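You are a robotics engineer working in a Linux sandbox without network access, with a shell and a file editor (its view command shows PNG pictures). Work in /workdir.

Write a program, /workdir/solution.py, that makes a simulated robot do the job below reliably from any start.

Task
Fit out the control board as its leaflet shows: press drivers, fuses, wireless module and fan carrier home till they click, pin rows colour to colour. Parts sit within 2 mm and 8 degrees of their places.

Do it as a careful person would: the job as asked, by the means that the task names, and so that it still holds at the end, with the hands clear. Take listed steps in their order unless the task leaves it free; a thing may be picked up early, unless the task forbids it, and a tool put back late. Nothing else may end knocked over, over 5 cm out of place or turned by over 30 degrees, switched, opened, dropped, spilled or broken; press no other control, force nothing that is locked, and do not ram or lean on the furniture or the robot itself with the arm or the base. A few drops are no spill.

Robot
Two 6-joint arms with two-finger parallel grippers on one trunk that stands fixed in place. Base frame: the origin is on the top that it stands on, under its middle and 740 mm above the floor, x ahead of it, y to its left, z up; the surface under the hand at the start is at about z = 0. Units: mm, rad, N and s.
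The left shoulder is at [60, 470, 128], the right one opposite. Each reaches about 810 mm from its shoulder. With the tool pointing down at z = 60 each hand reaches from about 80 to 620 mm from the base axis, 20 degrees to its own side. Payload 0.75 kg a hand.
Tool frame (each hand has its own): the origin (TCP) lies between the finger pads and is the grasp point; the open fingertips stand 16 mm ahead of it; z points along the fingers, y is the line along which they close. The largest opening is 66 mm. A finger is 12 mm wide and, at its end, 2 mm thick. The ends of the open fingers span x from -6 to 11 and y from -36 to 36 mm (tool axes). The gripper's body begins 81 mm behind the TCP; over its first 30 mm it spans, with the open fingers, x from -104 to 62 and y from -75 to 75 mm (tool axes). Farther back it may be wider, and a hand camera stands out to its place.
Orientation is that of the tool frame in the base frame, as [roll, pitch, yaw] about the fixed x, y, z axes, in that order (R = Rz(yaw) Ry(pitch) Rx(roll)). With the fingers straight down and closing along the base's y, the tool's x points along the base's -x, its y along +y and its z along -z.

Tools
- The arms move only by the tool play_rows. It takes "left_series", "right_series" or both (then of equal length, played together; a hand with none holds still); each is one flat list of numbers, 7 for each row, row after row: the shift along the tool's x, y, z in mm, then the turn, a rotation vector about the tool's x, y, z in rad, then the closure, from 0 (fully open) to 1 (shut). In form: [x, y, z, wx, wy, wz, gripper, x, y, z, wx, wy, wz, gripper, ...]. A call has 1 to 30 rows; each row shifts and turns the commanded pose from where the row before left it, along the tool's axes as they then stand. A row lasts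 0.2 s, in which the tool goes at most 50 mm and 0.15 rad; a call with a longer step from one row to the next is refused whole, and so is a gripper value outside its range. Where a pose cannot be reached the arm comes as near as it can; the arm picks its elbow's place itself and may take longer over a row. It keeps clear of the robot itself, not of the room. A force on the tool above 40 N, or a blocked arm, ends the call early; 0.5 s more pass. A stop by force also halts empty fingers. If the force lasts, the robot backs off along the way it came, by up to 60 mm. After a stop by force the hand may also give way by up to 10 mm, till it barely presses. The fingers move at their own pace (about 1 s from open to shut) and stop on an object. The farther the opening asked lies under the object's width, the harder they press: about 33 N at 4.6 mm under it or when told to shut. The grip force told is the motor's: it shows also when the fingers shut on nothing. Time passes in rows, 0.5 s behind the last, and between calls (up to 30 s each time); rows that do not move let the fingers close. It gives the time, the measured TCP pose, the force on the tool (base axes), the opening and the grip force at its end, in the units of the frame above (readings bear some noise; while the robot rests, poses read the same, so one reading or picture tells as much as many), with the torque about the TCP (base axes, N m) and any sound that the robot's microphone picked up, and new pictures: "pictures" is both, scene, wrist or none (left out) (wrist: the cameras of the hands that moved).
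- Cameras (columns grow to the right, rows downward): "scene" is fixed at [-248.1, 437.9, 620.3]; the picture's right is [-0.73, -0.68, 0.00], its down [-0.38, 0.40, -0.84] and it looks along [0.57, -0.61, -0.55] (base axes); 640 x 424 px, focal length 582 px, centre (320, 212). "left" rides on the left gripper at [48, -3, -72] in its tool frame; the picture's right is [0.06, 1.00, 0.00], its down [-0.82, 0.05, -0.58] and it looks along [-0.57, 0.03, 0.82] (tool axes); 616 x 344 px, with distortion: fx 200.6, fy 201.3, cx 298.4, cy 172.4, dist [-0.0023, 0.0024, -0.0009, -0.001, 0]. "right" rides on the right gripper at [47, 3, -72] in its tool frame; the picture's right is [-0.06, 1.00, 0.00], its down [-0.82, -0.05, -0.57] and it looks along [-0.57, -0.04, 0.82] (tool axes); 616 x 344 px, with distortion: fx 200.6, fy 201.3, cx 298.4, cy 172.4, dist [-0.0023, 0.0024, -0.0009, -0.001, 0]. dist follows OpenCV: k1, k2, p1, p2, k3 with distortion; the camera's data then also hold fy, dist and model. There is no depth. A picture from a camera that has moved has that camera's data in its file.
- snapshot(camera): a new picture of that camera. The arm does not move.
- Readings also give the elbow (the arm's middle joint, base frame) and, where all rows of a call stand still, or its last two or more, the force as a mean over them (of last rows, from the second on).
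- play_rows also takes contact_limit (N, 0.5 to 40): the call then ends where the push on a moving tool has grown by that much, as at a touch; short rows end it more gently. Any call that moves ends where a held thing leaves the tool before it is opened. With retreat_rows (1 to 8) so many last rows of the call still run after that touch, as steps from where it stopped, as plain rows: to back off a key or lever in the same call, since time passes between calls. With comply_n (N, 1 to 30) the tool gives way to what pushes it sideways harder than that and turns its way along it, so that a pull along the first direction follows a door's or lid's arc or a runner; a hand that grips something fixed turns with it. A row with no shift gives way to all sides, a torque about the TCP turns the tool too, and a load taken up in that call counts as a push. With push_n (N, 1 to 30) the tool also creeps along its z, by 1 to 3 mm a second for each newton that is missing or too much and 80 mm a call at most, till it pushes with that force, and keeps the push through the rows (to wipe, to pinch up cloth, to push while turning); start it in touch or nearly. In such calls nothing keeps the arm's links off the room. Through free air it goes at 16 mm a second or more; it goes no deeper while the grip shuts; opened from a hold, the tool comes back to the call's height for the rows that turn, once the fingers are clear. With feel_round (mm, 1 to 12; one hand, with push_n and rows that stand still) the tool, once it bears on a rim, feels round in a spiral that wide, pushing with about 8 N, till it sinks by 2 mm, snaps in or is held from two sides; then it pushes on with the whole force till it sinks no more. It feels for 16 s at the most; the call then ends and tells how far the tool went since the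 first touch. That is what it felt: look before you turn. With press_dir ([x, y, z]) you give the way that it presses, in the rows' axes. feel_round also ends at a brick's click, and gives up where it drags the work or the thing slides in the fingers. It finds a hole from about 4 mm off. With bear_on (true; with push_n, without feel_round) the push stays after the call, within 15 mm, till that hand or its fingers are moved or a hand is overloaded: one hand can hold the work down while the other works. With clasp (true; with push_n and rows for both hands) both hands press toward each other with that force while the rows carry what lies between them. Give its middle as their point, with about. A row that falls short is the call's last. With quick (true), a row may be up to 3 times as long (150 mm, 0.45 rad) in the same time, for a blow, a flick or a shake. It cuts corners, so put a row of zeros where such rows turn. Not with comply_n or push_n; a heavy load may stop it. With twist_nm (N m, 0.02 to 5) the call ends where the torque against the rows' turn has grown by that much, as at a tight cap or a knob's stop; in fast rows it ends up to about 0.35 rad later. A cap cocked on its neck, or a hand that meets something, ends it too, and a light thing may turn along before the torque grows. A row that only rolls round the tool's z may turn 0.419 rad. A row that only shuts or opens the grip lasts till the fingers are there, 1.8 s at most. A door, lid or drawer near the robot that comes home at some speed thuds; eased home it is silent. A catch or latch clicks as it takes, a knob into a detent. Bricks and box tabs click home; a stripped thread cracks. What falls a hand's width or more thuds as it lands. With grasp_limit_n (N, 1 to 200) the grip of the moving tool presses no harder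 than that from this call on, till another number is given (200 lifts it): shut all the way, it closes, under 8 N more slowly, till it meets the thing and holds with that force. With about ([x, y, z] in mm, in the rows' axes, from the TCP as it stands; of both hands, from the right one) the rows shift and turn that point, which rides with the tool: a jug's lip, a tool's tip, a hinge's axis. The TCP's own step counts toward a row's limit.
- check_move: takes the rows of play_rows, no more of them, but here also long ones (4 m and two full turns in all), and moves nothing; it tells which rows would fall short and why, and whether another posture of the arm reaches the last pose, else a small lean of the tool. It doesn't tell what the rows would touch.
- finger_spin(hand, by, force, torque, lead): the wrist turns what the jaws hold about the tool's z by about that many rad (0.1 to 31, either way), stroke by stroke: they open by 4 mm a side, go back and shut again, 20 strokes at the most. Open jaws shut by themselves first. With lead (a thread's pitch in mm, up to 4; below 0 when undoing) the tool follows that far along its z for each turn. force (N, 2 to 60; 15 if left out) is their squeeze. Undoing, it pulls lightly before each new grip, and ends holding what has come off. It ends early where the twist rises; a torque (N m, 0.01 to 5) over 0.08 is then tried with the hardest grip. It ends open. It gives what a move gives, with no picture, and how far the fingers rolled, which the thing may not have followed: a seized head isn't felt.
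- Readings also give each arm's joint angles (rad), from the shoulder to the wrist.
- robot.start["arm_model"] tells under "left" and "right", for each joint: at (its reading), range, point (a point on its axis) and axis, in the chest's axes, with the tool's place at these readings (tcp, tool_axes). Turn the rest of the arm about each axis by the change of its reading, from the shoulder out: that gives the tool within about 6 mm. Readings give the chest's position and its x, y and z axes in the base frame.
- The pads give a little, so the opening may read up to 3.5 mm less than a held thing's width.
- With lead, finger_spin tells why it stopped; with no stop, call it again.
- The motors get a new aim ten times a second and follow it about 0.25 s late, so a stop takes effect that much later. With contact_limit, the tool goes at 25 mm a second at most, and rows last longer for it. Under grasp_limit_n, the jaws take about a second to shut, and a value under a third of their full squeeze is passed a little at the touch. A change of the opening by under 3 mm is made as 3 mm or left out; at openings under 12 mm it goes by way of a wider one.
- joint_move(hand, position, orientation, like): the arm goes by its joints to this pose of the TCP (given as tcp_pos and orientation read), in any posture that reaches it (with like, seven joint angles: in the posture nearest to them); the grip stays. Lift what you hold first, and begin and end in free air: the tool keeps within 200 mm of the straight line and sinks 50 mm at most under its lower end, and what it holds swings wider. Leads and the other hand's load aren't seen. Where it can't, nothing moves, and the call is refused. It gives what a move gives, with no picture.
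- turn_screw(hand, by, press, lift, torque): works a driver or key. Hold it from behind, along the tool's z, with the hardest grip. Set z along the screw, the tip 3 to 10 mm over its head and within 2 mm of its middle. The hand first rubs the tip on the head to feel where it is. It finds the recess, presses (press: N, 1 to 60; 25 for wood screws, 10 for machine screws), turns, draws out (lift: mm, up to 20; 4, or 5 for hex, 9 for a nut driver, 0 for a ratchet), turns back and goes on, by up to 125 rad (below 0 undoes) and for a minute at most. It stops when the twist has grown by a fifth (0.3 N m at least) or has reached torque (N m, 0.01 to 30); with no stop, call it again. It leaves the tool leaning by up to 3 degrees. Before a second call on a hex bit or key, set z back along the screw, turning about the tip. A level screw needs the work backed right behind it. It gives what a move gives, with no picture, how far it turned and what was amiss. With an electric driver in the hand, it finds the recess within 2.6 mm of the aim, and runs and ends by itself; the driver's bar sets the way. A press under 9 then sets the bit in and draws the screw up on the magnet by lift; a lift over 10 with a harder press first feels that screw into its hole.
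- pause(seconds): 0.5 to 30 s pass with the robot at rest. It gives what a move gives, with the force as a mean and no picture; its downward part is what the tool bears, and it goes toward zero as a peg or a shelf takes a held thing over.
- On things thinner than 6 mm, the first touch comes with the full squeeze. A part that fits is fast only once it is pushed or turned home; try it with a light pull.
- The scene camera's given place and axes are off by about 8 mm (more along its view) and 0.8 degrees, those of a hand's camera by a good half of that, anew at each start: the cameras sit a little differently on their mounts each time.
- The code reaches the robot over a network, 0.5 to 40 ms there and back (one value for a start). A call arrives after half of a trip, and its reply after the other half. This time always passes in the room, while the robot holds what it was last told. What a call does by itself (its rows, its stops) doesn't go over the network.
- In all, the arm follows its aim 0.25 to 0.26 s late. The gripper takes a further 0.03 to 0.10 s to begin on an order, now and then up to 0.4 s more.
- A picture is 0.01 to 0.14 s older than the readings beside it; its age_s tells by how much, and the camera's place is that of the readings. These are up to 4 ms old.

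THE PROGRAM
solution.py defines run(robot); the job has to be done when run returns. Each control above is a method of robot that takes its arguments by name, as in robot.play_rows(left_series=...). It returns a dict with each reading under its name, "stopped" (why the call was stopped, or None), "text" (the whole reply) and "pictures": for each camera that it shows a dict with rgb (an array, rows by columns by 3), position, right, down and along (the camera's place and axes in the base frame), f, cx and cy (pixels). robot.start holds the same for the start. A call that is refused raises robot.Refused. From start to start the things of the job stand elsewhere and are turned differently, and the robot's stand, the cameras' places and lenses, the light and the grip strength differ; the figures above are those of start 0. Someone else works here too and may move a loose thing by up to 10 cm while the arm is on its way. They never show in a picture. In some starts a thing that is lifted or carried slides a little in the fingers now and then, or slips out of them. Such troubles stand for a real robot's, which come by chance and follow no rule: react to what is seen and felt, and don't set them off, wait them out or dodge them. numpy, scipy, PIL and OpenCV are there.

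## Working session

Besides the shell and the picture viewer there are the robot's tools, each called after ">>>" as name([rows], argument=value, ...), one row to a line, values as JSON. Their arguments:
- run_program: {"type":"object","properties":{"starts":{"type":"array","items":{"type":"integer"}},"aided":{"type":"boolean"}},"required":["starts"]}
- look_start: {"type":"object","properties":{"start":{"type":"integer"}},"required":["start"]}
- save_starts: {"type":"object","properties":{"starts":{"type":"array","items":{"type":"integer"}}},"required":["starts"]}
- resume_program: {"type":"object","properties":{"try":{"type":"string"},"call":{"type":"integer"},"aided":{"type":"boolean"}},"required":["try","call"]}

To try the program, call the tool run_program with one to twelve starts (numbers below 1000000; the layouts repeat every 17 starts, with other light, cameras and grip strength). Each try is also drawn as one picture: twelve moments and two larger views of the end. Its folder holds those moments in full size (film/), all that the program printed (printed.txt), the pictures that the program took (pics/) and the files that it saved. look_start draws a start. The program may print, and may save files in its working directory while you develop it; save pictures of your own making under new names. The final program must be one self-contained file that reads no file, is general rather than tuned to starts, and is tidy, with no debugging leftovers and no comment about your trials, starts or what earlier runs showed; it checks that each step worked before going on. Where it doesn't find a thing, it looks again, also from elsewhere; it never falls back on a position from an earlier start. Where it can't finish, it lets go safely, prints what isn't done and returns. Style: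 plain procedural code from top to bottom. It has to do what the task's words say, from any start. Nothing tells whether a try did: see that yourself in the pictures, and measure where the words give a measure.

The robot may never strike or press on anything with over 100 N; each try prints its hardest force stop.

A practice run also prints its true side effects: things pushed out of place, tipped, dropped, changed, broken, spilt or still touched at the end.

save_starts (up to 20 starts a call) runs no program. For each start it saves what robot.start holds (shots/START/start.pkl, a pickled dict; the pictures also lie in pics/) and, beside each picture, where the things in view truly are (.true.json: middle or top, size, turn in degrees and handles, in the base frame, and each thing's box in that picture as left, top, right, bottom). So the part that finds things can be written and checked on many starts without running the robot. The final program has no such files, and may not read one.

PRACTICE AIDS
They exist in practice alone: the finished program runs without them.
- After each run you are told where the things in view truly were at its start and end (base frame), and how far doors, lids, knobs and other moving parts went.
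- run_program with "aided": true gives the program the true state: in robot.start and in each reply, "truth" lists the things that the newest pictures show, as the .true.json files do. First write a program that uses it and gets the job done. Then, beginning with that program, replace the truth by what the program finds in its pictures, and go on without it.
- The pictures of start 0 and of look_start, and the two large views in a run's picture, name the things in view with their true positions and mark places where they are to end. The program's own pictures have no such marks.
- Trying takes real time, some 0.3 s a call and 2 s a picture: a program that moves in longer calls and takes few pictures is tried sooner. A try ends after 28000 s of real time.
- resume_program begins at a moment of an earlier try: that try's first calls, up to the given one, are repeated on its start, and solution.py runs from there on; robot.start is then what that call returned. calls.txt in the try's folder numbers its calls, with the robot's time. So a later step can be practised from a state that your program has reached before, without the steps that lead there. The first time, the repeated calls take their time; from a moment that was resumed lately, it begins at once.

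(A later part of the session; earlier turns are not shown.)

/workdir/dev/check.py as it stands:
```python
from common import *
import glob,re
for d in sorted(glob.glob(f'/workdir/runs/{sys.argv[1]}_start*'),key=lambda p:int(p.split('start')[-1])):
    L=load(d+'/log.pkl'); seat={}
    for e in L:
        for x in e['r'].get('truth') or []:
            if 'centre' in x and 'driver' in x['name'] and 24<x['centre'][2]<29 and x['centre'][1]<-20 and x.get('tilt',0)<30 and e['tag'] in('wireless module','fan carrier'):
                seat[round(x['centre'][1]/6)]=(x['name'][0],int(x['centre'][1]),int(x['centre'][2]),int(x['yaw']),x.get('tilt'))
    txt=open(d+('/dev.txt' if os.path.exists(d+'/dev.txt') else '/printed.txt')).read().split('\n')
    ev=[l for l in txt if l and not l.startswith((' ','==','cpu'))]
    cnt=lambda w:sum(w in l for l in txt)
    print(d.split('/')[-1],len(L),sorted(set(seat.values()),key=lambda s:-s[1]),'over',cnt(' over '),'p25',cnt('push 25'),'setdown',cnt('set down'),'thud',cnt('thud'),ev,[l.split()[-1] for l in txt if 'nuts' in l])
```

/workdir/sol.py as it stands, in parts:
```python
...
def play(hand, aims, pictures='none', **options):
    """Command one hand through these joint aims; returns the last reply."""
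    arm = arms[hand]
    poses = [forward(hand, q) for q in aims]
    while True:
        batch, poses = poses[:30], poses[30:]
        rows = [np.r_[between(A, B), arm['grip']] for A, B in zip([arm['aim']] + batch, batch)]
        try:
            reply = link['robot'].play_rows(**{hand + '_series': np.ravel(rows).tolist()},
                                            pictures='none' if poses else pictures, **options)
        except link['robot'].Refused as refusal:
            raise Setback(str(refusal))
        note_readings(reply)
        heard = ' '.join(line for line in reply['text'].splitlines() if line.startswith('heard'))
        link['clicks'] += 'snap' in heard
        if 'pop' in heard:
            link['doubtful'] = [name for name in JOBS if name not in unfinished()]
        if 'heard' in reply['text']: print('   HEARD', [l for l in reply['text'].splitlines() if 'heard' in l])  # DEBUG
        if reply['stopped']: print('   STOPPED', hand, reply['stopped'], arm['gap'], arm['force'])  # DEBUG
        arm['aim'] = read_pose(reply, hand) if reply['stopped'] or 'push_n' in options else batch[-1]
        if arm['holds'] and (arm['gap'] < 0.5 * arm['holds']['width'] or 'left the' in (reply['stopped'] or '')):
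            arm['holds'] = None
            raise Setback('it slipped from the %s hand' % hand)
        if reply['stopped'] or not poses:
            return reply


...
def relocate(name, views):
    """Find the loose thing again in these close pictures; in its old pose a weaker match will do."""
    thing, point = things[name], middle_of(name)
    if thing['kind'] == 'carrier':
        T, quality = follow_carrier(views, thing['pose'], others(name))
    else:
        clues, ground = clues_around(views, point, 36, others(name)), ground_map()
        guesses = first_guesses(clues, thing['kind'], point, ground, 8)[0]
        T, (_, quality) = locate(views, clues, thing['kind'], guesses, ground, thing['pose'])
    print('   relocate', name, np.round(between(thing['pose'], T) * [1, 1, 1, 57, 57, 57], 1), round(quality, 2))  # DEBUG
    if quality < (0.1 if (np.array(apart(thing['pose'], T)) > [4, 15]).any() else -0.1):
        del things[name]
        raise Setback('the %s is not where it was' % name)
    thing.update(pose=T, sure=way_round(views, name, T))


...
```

>>> run_program(starts=[3419,3420,3421,3422,3423,3424,3425], aided=true)

```text
start 3419: the program ran to its end; ended at 1330 s after 327 calls; force stops 0; side effects: cb driver3 on the floor; picture: runs/043_start3419/film.png
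truly, at the start (base frame, mm): blue motor driver middle [190.0, 152.0, 7.0], turned 27.0 degrees; blue motor driver middle [252.0, -21.0, 7.0], turned 129.0 degrees; blue motor driver middle [438.0, 159.0, 7.0], turned -90.0 degrees; gold motor driver middle [438.0, -160.0, 7.0], turned 92.0 degrees; red fuse middle [465.0, -89.0, 3.0], turned -102.0 degrees; yellow fuse middle [200.0, -75.0, 3.0], turned -41.0 degrees; wireless module middle [430.0, 102.0, 7.0], turned 124.0 degrees; fan carrier middle [386.0, -299.0, 24.0], turned -124.0 degrees; spare gear middle [331.0, 284.0, 25.0], turned -90.0 degrees; cover nut middle [331.0, 429.0, 97.0], turned -90.0 degrees; extruder cover middle [331.0, 474.0, 85.0], turned -90.0 degrees; stripped gear middle [331.0, 463.0, 68.0], turned -84.0 degrees; board leaflet middle [615.0, -104.0, 133.0], turned -94.0 degrees; cover nut middle [331.0, 519.0, 97.0], turned -90.0 degrees
truly, at the end (base frame, mm): blue motor driver middle [350.0, -75.0, 26.0], turned -90.0 degrees; yellow fuse middle [200.0, -75.0, 3.0], turned -41.0 degrees; wireless module middle [430.0, 102.0, 7.0], turned 124.0 degrees; fan carrier middle [386.0, -299.0, 24.0], turned -124.0 degrees; cover nut middle [331.0, 429.0, 97.0], turned -90.0 degrees; extruder cover middle [331.0, 474.0, 85.0], turned -90.0 degrees; spare gear middle [331.0, 284.0, 25.0], turned -90.0 degrees; stripped gear middle [331.0, 463.0, 68.0], turned -84.0 degrees

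start 3420: the program ran to its end; ended at 2037 s after 693 calls; force stops 2, the hardest at 50 N; side effects: none; picture: runs/043_start3420/film.png
truly, at the start (base frame, mm): blue motor driver middle [413.0, 16.0, 7.0], turned 66.0 degrees; blue motor driver middle [152.0, 54.0, 7.0], turned -49.0 degrees; blue motor driver middle [411.0, 101.0, 7.0], turned 135.0 degrees; red fuse middle [206.0, 170.0, 3.0], turned 74.0 degrees; yellow fuse middle [311.0, -69.0, 9.0], turned 42.0 degrees; wireless module middle [336.0, 10.0, 11.0], turned 126.0 degrees; fan carrier middle [387.0, -164.0, 24.0], turned -73.0 degrees; spare gear middle [281.0, 234.0, 25.0], turned -90.0 degrees; cover nut middle [281.0, 379.0, 97.0], turned -90.0 degrees; extruder cover middle [281.0, 424.0, 85.0], turned -90.0 degrees; stripped gear middle [281.0, 413.0, 68.0], turned -84.0 degrees; cover nut middle [281.0, 469.0, 97.0], turned -90.0 degrees; board leaflet middle [570.0, -143.0, 133.0], turned -88.0 degrees; extruder leaflet middle [585.0, 424.0, 133.0], turned -90.0 degrees
truly, at the end (base frame, mm): blue motor driver middle [299.0, -159.0, 25.0], turned -89.0 degrees; red fuse middle [254.0, -124.0, 23.0], turned 90.0 degrees; yellow fuse middle [254.0, -160.0, 23.0], turned -90.0 degrees; wireless module middle [256.0, -222.0, 21.0], turned -90.0 degrees; fan carrier middle [299.0, -176.0, 32.0], turned 90.0 degrees; cover nut middle [281.0, 379.0, 97.0], turned -90.0 degrees; extruder cover middle [281.0, 424.0, 85.0], turned -90.0 degrees; stripped gear middle [281.0, 413.0, 68.0], turned -84.0 degrees; cover nut middle [281.0, 469.0, 97.0], turned -90.0 degrees; spare gear middle [281.0, 234.0, 25.0], turned -90.0 degrees; extruder leaflet middle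 [585.0, 424.0, 133.0], turned -90.0 degrees; board leaflet middle [570.0, -143.0, 133.0], turned -88.0 degrees

start 3421: the program ran to its end; ended at 1049 s after 448 calls; force stops 0; side effects: none; picture: runs/043_start3421/film.png
truly, at the start (base frame, mm): blue motor driver middle [224.0, 124.0, 7.0], turned -169.0 degrees; blue motor driver middle [211.0, -82.0, 7.0], turned -87.0 degrees; blue motor driver middle [301.0, -241.0, 10.0], turned -63.0 degrees; gold motor driver middle [420.0, -204.0, 7.0], turned 97.0 degrees; red fuse middle [391.0, -65.0, 4.0], turned 91.0 degrees; yellow fuse middle [383.0, -8.0, 3.0], turned -173.0 degrees; wireless module middle [431.0, 216.0, 7.0], turned -149.0 degrees; fan carrier middle [158.0, -245.0, 24.0], turned 113.0 degrees; spare gear middle [331.0, 284.0, 25.0], turned -90.0 degrees; board leaflet middle [601.0, -43.0, 133.0], turned -93.0 degrees; cover nut middle [331.0, 428.0, 97.0], turned -90.0 degrees; extruder cover middle [331.0, 474.0, 85.0], turned -90.0 degrees; stripped gear middle [331.0, 463.0, 68.0], turned -84.0 degrees; cover nut middle [331.0, 518.0, 97.0], turned -90.0 degrees
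truly, at the end (base frame, mm): blue motor driver middle [349.0, -109.0, 26.0], turned -90.0 degrees; blue motor driver middle [349.0, -75.0, 25.0], turned -90.0 degrees; red fuse middle [304.0, -74.0, 23.0], turned 90.0 degrees; yellow fuse middle [304.0, -111.0, 23.0], turned -90.0 degrees; wireless module middle [305.0, -173.0, 21.0], turned -90.0 degrees; fan carrier middle [349.0, -126.0, 32.0], turned 90.0 degrees; cover nut middle [331.0, 428.0, 97.0], turned -90.0 degrees; extruder cover middle [331.0, 474.0, 85.0], turned -90.0 degrees; spare gear middle [331.0, 284.0, 25.0], turned -90.0 degrees

start 3422: the program ran to its end; ended at 1130 s after 482 calls; force stops 0; side effects: none; picture: runs/043_start3422/film.png
truly, at the start (base frame, mm): blue motor driver middle [350.0, -179.0, 7.0], turned -157.0 degrees; blue motor driver middle [173.0, 37.0, 7.0], turned -45.0 degrees; blue motor driver middle [234.0, -213.0, 11.0], turned 134.0 degrees; gold motor driver middle [350.0, -24.0, 7.0], turned 121.0 degrees; red fuse middle [397.0, -123.0, 3.0], turned -89.0 degrees; yellow fuse middle [154.0, -166.0, 3.0], turned 91.0 degrees; wireless module middle [392.0, 210.0, 7.0], turned -77.0 degrees; fan carrier middle [291.0, -353.0, 24.0], turned 30.0 degrees; board leaflet middle [546.0, -166.0, 133.0], turned -83.0 degrees; spare gear middle [281.0, 284.0, 25.0], turned -90.0 degrees
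truly, at the end (base frame, mm): blue motor driver middle [299.0, -109.0, 25.0], turned -90.0 degrees; blue motor driver middle [299.0, -75.0, 25.0], turned -90.0 degrees; gold motor driver middle [299.0, -177.0, 25.0], turned -90.0 degrees; red fuse middle [254.0, -74.0, 23.0], turned -90.0 degrees; yellow fuse middle [254.0, -111.0, 23.0], turned 90.0 degrees; wireless module middle [256.0, -172.0, 21.0], turned -90.0 degrees; fan carrier middle [299.0, -126.0, 32.0], turned 90.0 degrees; extruder cover middle [281.0, 474.0, 85.0], turned -90.0 degrees; spare gear middle [281.0, 284.0, 25.0], turned -90.0 degrees; board leaflet middle [546.0, -166.0, 133.0], turned -83.0 degrees; extruder leaflet middle [585.0, 474.0, 133.0], turned -90.0 degrees

start 3423: the program ran to its end; ended at 940 s after 392 calls; force stops 0; side effects: none; picture: runs/043_start3423/film.png
truly, at the start (base frame, mm): blue motor driver middle [251.0, 3.0, 7.0], turned -107.0 degrees; blue motor driver middle [195.0, -98.0, 7.0], turned 139.0 degrees; blue motor driver middle [449.0, 103.0, 7.0], turned -29.0 degrees; gold motor driver middle [425.0, -14.0, 7.0], turned -63.0 degrees; red fuse middle [277.0, 92.0, 4.0], turned -104.0 degrees; yellow fuse middle [471.0, 56.0, 3.0], turned 70.0 degrees; wireless module middle [432.0, -144.0, 7.0], turned -171.0 degrees; fan carrier middle [270.0, -272.0, 24.0], turned -27.0 degrees; spare gear middle [331.0, 284.0, 25.0], turned -90.0 degrees; board leaflet middle [620.0, -166.0, 133.0], turned -92.0 degrees; cover nut middle [331.0, 428.0, 97.0], turned -90.0 degrees; extruder cover middle [331.0, 474.0, 85.0], turned -90.0 degrees; stripped gear middle [331.0, 463.0, 68.0], turned -84.0 degrees
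truly, at the end (base frame, mm): blue motor driver middle [349.0, -110.0, 25.0], turned -90.0 degrees; blue motor driver middle [349.0, -76.0, 25.0], turned -90.0 degrees; red fuse middle [304.0, -74.0, 23.0], turned 90.0 degrees; yellow fuse middle [304.0, -110.0, 23.0], turned 90.0 degrees; wireless module middle [305.0, -173.0, 21.0], turned -90.0 degrees; fan carrier middle [349.0, -126.0, 32.0], turned 90.0 degrees; cover nut middle [331.0, 428.0, 97.0], turned -90.0 degrees; extruder cover middle [331.0, 474.0, 85.0], turned -90.0 degrees; stripped gear middle [331.0, 463.0, 68.0], turned -84.0 degrees; spare gear middle [331.0, 284.0, 25.0], turned -90.0 degrees

start 3424: the program ran to its end; ended at 1163 s after 474 calls; force stops 0; side effects: none; picture: runs/043_start3424/film.png
truly, at the start (base frame, mm): blue motor driver middle [556.0, 102.0, 7.0], turned -119.0 degrees; blue motor driver middle [338.0, 7.0, 7.0], turned 152.0 degrees; blue motor driver middle [242.0, -64.0, 7.0], turned 18.0 degrees; gold motor driver middle [456.0, 108.0, 7.0], turned -19.0 degrees; red fuse middle [226.0, -15.0, 3.0], turned 170.0 degrees; yellow fuse middle [209.0, 185.0, 3.0], turned -82.0 degrees; wireless module middle [461.0, -135.0, 7.0], turned -12.0 degrees; fan carrier middle [171.0, -46.0, 24.0], turned 86.0 degrees; board leaflet middle [614.0, -158.0, 133.0], turned -87.0 degrees; spare gear middle [331.0, 284.0, 25.0], turned -90.0 degrees; cover nut middle [331.0, 428.0, 97.0], turned -90.0 degrees; stripped gear middle [331.0, 463.0, 68.0], turned -84.0 degrees; extruder cover middle [331.0, 474.0, 85.0], turned -90.0 degrees
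truly, at the end (base frame, mm): blue motor driver middle [349.0, -109.0, 25.0], turned -90.0 degrees; blue motor driver middle [349.0, -76.0, 25.0], turned -90.0 degrees; red fuse middle [304.0, -74.0, 23.0], turned 90.0 degrees; yellow fuse middle [304.0, -110.0, 23.0], turned 90.0 degrees; fan carrier middle [349.0, -126.0, 32.0], turned 90.0 degrees; cover nut middle [331.0, 428.0, 97.0], turned -90.0 degrees; extruder cover middle [331.0, 474.0, 85.0], turned -90.0 degrees; spare gear middle [331.0, 284.0, 25.0], turned -90.0 degrees; stripped gear middle [331.0, 463.0, 68.0], turned -84.0 degrees; cover nut middle [331.0, 518.0, 97.0], turned -90.0 degrees

start 3425: the program ran to its end; ended at 889 s after 376 calls; force stops 0; side effects: none; picture: runs/043_start3425/film.png
truly, at the start (base frame, mm): blue motor driver middle [312.0, 40.0, 11.0], turned -56.0 degrees; blue motor driver middle [175.0, 244.0, 7.0], turned 86.0 degrees; blue motor driver middle [310.0, -17.0, 8.0], turned -179.0 degrees; gold motor driver middle [425.0, 66.0, 7.0], turned -135.0 degrees; red fuse middle [164.0, -58.0, 3.0], turned -139.0 degrees; yellow fuse middle [396.0, -93.0, 5.0], turned 2.0 degrees; wireless module middle [202.0, -102.0, 7.0], turned -11.0 degrees; fan carrier middle [388.0, -323.0, 24.0], turned -167.0 degrees; spare gear middle [331.0, 284.0, 25.0], turned -90.0 degrees; cover nut middle [331.0, 428.0, 97.0], turned -90.0 degrees; board leaflet middle [635.0, -106.0, 133.0], turned -90.0 degrees; stripped gear middle [331.0, 463.0, 68.0], turned -84.0 degrees; extruder cover middle [331.0, 474.0, 85.0], turned -90.0 degrees
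truly, at the end (base frame, mm): blue motor driver middle [349.0, -75.0, 25.0], turned -90.0 degrees; blue motor driver middle [349.0, -110.0, 25.0], turned -90.0 degrees; blue motor driver middle [349.0, -143.0, 25.0], turned -90.0 degrees; gold motor driver middle [349.0, -177.0, 26.0], turned -90.0 degrees; red fuse middle [304.0, -74.0, 23.0], turned 90.0 degrees; yellow fuse middle [304.0, -110.0, 23.0], turned 90.0 degrees; wireless module middle [305.0, -173.0, 21.0], turned -90.0 degrees; fan carrier middle [349.0, -126.0, 32.0], turned -90.0 degrees; spare gear middle [331.0, 284.0, 25.0], turned -90.0 degrees
```

```bash
cd /workdir/dev; python check.py 043 | sed 's/it slipped from the/SLIP/g; s/is not where it was/MOVED/g'
```

```text
043_start3419 328 [] over 3 p25 0 setdown 1 thud 1 ['driver E: the driver E MOVED', 'driver E: SLIP right hand', 'driver E: it is not to be seen', 'driver E: it is not to be seen', 'driver E: it is not to be seen', 'driver E: it is not to be seen', 'driver E: it is not to be seen', 'driver E: it is not to be seen', 'not done: driver E, 10 A fuse, 20 A fuse, wireless module, fan carrier'] ['0.48]']
043_start3420 694 [('b', -125, 26, -89, 0), ('b', -159, 25, -89, 1), ('b', -193, 25, -90, 0), ('g', -227, 26, -90, 1)] over 13 p25 3 setdown 9 thud 2 ['driver E: SLIP left hand', 'driver E: no free way', 'right hand: no free way', 'driver E: no free way', 'right hand: no free way', '20 A fuse: SLIP right hand', '20 A fuse: SLIP right hand', 'wireless module: SLIP right hand', 'wireless module: SLIP right hand', 'wireless module: the grip missed', 'wireless module: the grip missed', 'wireless module: it sits badly in the fingers', 'all parts are home'] [']']
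043_start3421 449 [('b', -75, 25, -90, 0), ('b', -109, 26, -90, 0), ('b', -143, 26, -90, 0), ('g', -177, 25, -90, 0)] over 9 p25 1 setdown 4 thud 0 ['driver X: the driver X MOVED', 'wireless module: SLIP left hand', 'fan carrier: SLIP right hand', 'fan carrier: SLIP right hand', 'all parts are home'] ['0.46]']
043_start3422 483 [('b', -75, 25, -90, 0), ('b', -109, 25, -90, 0), ('b', -143, 25, -90, 0), ('g', -177, 25, -90, 0)] over 8 p25 0 setdown 5 thud 0 ['10 A fuse: SLIP left hand', '10 A fuse: the 10 A fuse MOVED', 'wireless module: SLIP right hand', 'wireless module: SLIP right hand', 'fan carrier: SLIP right hand', 'all parts are home'] [']']
043_start3423 393 [('b', -76, 25, -90, 0), ('b', -110, 25, -90, 0), ('b', -143, 25, -90, 0), ('g', -178, 26, -90, 0)] over 8 p25 0 setdown 0 thud 0 ['driver X: SLIP left hand', 'wireless module: SLIP right hand', 'wireless module: SLIP left hand', 'fan carrier: SLIP right hand', 'all parts are home'] ['0.42]']
043_start3424 475 [('b', -76, 25, -90, 0), ('b', -109, 25, -90, 0), ('b', -143, 25, -89, 0), ('g', -178, 25, -90, 0)] over 8 p25 0 setdown 7 thud 0 ['driver Z: SLIP left hand', 'wireless module: SLIP right hand', 'wireless module: SLIP right hand', 'fan carrier: SLIP right hand', 'fan carrier: SLIP right hand', 'all parts are home'] ['0.52]']
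043_start3425 377 [('b', -75, 25, -90, 0), ('b', -110, 25, -90, 0), ('b', -143, 25, -90, 0), ('g', -177, 26, -90, 0)] over 8 p25 0 setdown 1 thud 0 ['20 A fuse: SLIP right hand', 'wireless module: SLIP right hand', 'wireless module: SLIP left hand', 'all parts are home'] ['0.47]']
```

```bash
cd /workdir; ls; cat fin.sh; cat mk.sh; ls runs | tail -12; tail -60 runs/043_start3419/dev.txt
```

```text
__pycache__
crop.py
dev
dev_solution.py
fin.sh
final.py
final_019.py
final_022.py
final_037.py
lsheet.py
mk.sh
pics
res.sh
runs
sheet.py
shots
sol.py
solution.py
src
src_018
src_019
src_024
src_028
src_031
src_036
start0
v
cd /workdir; sh mk.sh; grep -v '# DEBUG' sol.py > final.py; python -c "import final"
cd /workdir; python - <<'P'
import glob
open('sol.py','w').write('\n\n'.join(open(f).read().rstrip('\n')+'\n' for f in sorted(glob.glob('src/[a-z]_*.py'))))
P
042_start3414
042_start3415
042_start3416
042_start3417
042_start3418
043_start3419
043_start3420
043_start3421
043_start3422
043_start3423
043_start3424
043_start3425
   carrier [ 400. -328.   22.] 89 1583 0.38
   carrier [ 387. -301.   26.] 0 5755 0.78
   carrier [ 386. -304.   23.] 91 3047 0.59
   carrier [ 401. -318.   23.] 89 1867 0.41
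   carrier [ 393. -309.   23.] 179 1396 0.4
   carrier [ 400. -328.   22.] 89 1572 0.37
driver E: it is not to be seen
== driver E 5 call 244 cpu 244
   carrier [ 387. -300.   26.] 0 4680 0.75
   carrier [ 401. -310.   24.] 180 1613 0.44
   carrier [ 386. -298.   21.] 90 2313 0.59
   carrier [ 403. -310.   24.] 89 1828 0.5
   carrier [ 347. -439.   22.] 88 -2248 -1.54
   carrier [ 387. -300.   26.] 0 7002 0.76
   carrier [ 387. -298.   21.] 89 3578 0.59
   carrier [ 401. -309.   25.] 179 2147 0.42
   carrier [ 404. -311.   23.] 90 2522 0.46
   carrier [ 391. -293.   49.] 178 3216 0.51
   carrier [ 387. -300.   26.] 0 7345 0.76
   carrier [ 387. -298.   21.] 89 3760 0.59
   carrier [ 401. -309.   25.] 179 2243 0.42
   carrier [ 404. -312.   23.] 90 2578 0.46
   carrier [ 421. -250.   51.] 177 -630 -0.51
driver E: it is not to be seen
== driver E 6 call 273 cpu 306
   carrier [ 388. -301.   26.] 0 2952 0.76
   carrier [ 387. -301.   27.] 89 1403 0.52
   carrier [ 400. -317.   28.] 179 918 0.41
   carrier [ 402. -315.   25.] 89 1295 0.5
   carrier [ 470. -235.   37.] 163 -848 -1.55
   carrier [ 388. -300.   26.] 0 5238 0.76
   carrier [ 386. -301.   28.] 89 2813 0.55
   carrier [ 401. -316.   28.] 178 1622 0.39
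   carrier [ 400. -314.   26.] 90 2364 0.51
   carrier [ 392. -291.   52.] 179 1746 0.42
   carrier [ 388. -300.   26.] 0 5238 0.76
   carrier [ 386. -301.   28.] 89 2782 0.55
   carrier [ 401. -316.   28.] 178 1620 0.39
   carrier [ 400. -314.   26.] 90 2361 0.5
   carrier [ 424. -255.   45.] 168 -386 -0.5
driver E: it is not to be seen
== driver E 7 call 300 cpu 368
   carrier [ 387. -300.   26.] 0 3930 0.77
   carrier [ 399. -306.   26.] 179 1689 0.53
   carrier [ 387. -300.   24.] 90 1915 0.58
   carrier [ 402. -313.   25.] 90 1780 0.53
   carrier [ 476. -241.   10.] 72 -296 -0.8
   carrier [ 387. -300.   26.] 0 6217 0.76
   carrier [ 388. -302.   24.] 91 3201 0.56
   carrier [ 402. -314.   25.] 179 1953 0.42
   carrier [ 403. -315.   24.] 90 2627 0.49
   carrier [ 428. -250.   45.] 175 138 -0.52
   carrier [ 387. -300.   26.] 0 6679 0.76
   carrier [ 387. -302.   24.] 91 3405 0.56
   carrier [ 402. -314.   24.] 178 2047 0.42
   carrier [ 403. -315.   23.] 90 2698 0.49
   carrier [ 403. -316.   23.] 90 2694 0.49
driver E: it is not to be seen
not done: driver E, 10 A fuse, 20 A fuse, wireless module, fan carrier
cpu 432 mem 375
```

```bash
cd /workdir; grep -v "^   carrier" runs/043_start3419/dev.txt | head -120; cat dev_solution.py; echo ------; cat solution.py
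```

```text
   nuts [324. 471.  -0.] [110.38   0.48]
== driver X 0 call 23 cpu 35
   board [ 332.12 -127.47   10.36] tilt 0 q 0.00
   tray [331.32 107.22   7.01] tilt 0 q 0.00
   leaflet [ 618.27 -103.35  131.99] tilt 0 q 0.00
   second leaflet [633.49 473.75 132.02] tilt 0 q 0.00
   extruder [323.54 471.42  53.  ] tilt 0 q 0.00
   fan carrier [ 387.67 -300.04   25.92] tilt 0 q 0.00
   20 A fuse [201.66 -76.79   1.96] tilt 90 q 0.00
   driver X [437.01 157.76   7.45] tilt 101 q 0.00
   10 A fuse [461.51 -88.43   2.98] tilt 90 q 0.00
   driver E [ 440.08 -161.36    8.12] tilt 101 q 0.00
   driver Y [189.83 149.58   7.89] tilt 101 q 0.00
   driver Z [253.4  -22.27   7.73] tilt 101 q 0.00
   wireless module [430.24 100.6    7.14] tilt 0 q 0.00
   grip left pass 0 2.0 5 [-0. -0. -1.] [437. 165.  20.]
   relocate driver X [-0.7 -0.3  0.2 -0.   0.4  0.3] 0.61
   grip left pass 0 2.0 5 [ 0.  0. -1.] [438. 165.  20.]
   relocate driver X [-0.1 -0.   0.2 -0.   0.2  0. ] 0.63
   grip left pass 0 2.0 5 [-0. -0. -1.] [438. 165.  20.]
   relocate driver X [ 0.   0.  -0.1  0.  -0.   0. ] 0.64
   at [-0.61  1.48  0.99  0.    0.   -0.  ] [-6.4  6.   1.3]
   gap left 19.1 20.3 33.0 [-4.7  4.4  1. ]
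   load left [ 0.1 -0.1 -0. ] [ 0.  -0.4 -0.2] gap 19.1
   offered [ 0.26 -1.1   0.32]
   gap right 9.2 11.2 33.7 [-4.7 -8.2  1.4]
   sure 316 113 38
   load right [-0.2 -0.   1.3] [ 0.  -0.5 -0.2] gap 9.2
   load right [-0.   0.1 -0.4] [-0.3 -1.2  0.6] gap 9.2
   board [ 0.29 -0.19  0.56 -0.06 -0.04 -0.32]
   load right [ 0.1 -0.  -0.4] [ 0.4 -1.  -0.5] gap 9.2
   board [ 0.41 -0.05  0.63 -0.08 -0.04 -0.35]
   over [ 0.6   0.05  6.72  0.31 -0.16  0.01]
   HEARD ['heard: snap']
   STOPPED right stopped in row 5 (right hand): it sank and bears again, or is held from two sides; the commanded pose is now the measured one 9.2 [1.6 3.8 3.5]
   push 20 ['ch: [0.0, 0.3, -5.2]'] [1.6 3.8 3.5] 9.2
   now [ 1.04  0.78  0.85  1.32 -0.76  0.28]
== driver Y 0 call 58 cpu 41
   grip left pass 0 2.0 5 [-0.  0. -1.] [183. 146.  20.]
   relocate driver Y [-0.5  0.1  0.8  0.   0.  -0. ] 0.62
   grip left pass 0 2.0 5 [ 0. -0. -1.] [184. 147.  20.]
   relocate driver Y [ 0.3  0.1  0.3  0.  -0.1 -0. ] 0.64
   at [-0.14  0.56  0.5   0.   -0.   -0.  ] [ 0.7 -2.2  2.8]
   gap left 19.1 20.3 32.9 [ 0.2 -1.3  2.4]
   load left [-0.  -0.  -0.1] [-0.1 -0.4  0.5] gap 19.1
   offered [ 0.51 -1.42  0.43]
   gap right 9.2 11.2 32.8 [-0.8  2.1  1.9]
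   sure 188 133 36
   load right [-0.4 -0.   1.6] [ 0.3 -0.2 -0.7] gap 9.2
   load right [ 0.   0.1 -0.1] [-0.3 -0.6  0.8] gap 9.2
   board [ 0.33  0.04  0.52 -0.03 -0.02 -0.18]
   load right [ 0. -0. -0.] [ 0.  -0.2  0.3] gap 9.2
   board [ 0.21 -0.19  0.45 -0.05 -0.03 -0.24]
   over [ 0.41  0.25  7.46  0.12 -0.01 -0.  ]
   HEARD ['heard: snap']
   STOPPED right stopped in row 5 (right hand): it sank and bears again, or is held from two sides; the commanded pose is now the measured one 9.2 [2.7 5.  4.4]
   push 20 ['ch: [0.3, 0.3, -5.7]'] [2.7 5.  4.4] 9.2
   now [ 1.17  0.52  1.09  0.56 -0.6   0.08]
== driver Z 0 call 92 cpu 45
   grip left pass 0 2.0 5 [-0. -0. -1.] [258. -28.  20.]
   relocate driver Z [-0.6  0.2 -0.4  0.  -0.  -0. ] 0.63
   grip left pass 0 2.0 5 [-0. -0. -1.] [258. -29.  20.]
   relocate driver Z [-0.1 -0.   0.1  0.   0.1  0. ] 0.65
   at [ 0.15 -0.45  0.86  0.   -0.01  0.  ] [-1.5  0.9  2.2]
   gap left 19.1 20.3 32.7 [-2.1  1.6  3.5]
   load left [-0.2 -0.  -0.2] [-0.   0.   0.1] gap 19.1
   offered [ 0.12 -0.96  0.25]
   gap right 9.2 11.2 32.9 [1.  0.3 2.1]
   sure 224 110 38
   load right [-0.4 -0.   1.3] [ 0.2  0.4 -0.4] gap 9.2
   load right [ 0.   0.  -0.1] [ 0.3 -0.8 -0.1] gap 9.2
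   board [ 0.07  0.02  0.39 -0.04 -0.02 -0.14]
   load right [ 0.2 -0.  -0.8] [ 0.8 -0.8 -0.7] gap 9.2
   board [ 0.2  -0.09  0.68 -0.04 -0.02 -0.07]
   over [ 0.72 -0.01  7.11  0.35 -0.1  -0.19]
   HEARD ['heard: snap']
   STOPPED right stopped in row 5 (right hand): it sank and bears again, or is held from two sides; the commanded pose is now the measured one 9.2 [-3.6 -1.9  0.1]
   push 20 ['ch: [0.1, 0.3, -5.4]'] [-3.6 -1.9  0.1] 9.2
   now [ 0.89  0.58  1.13  0.66 -0.48 -0.29]
== driver E 0 call 128 cpu 49
   grip right pass 0 2.0 5 [ 0.  0. -1.] [ 440. -169.   20.]
   relocate driver E [10.8 -1.  -0.  65.6 67.  88. ] -1.54
driver E: the driver E is not where it was
== driver E 1 call 131 cpu 50
   grip right move 2 6.5 5 [ 0.01 -0.19 -0.98] [ 478. -198.   20.]
   relocate driver E [-1.2 -0.4 -0.3  0.1  0.4 -0. ] 0.56
   grip right move 2 5.0 5 [ 0.01 -0.19 -0.98] [ 477. -199.   21.]
   relocate driver E [-0.2 -0.1  0.1  0.  -0.  -0. ] 0.5
   at [ 1.09  0.95  0.04 -0.    0.   -0.  ] [ 1.8 -2.5  6.8]
   gap right 20.7 23 33.1 [-4.4 -6.4  3.2]
   set down right [235.  -5.   9.] [ 0.   -0.19 -0.98]
   DROP driver E [233.   1.  51.]
   STOPPED right the held thing left the tool (DROP 11) 36.8 [1.5 3.5 3.6]
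driver E: it slipped from the right hand
   HEARD ['heard: thud, thud']
== driver E 2 call 158 cpu 67
driver E: it is not to be seen
== driver E 3 call 188 cpu 125
driver E: it is not to be seen
== driver E 4 call 216 cpu 181
driver E: it is not to be seen
== driver E 5 call 244 cpu 244
driver E: it is not to be seen
== driver E 6 call 273 cpu 306
driver E: it is not to be seen
== driver E 7 call 300 cpu 368
driver E: it is not to be seen
not done: driver E, 10 A fuse, 20 A fuse, wireless module, fan carrier
cpu 432 mem 375
import sys; sys.path[:0]=['/workdir','/workdir/dev']
import devrun
def run(robot): devrun.full(robot)
------
import sys; sys.path[:0]=['/workdir','/workdir/dev']
import devrun
def run(robot): devrun.dropping(robot,{'*':0.04,'red':0.15,'yellow':0.15,'module':0.55,'carrier':0.7},{'carrier':2,'module':2})
```

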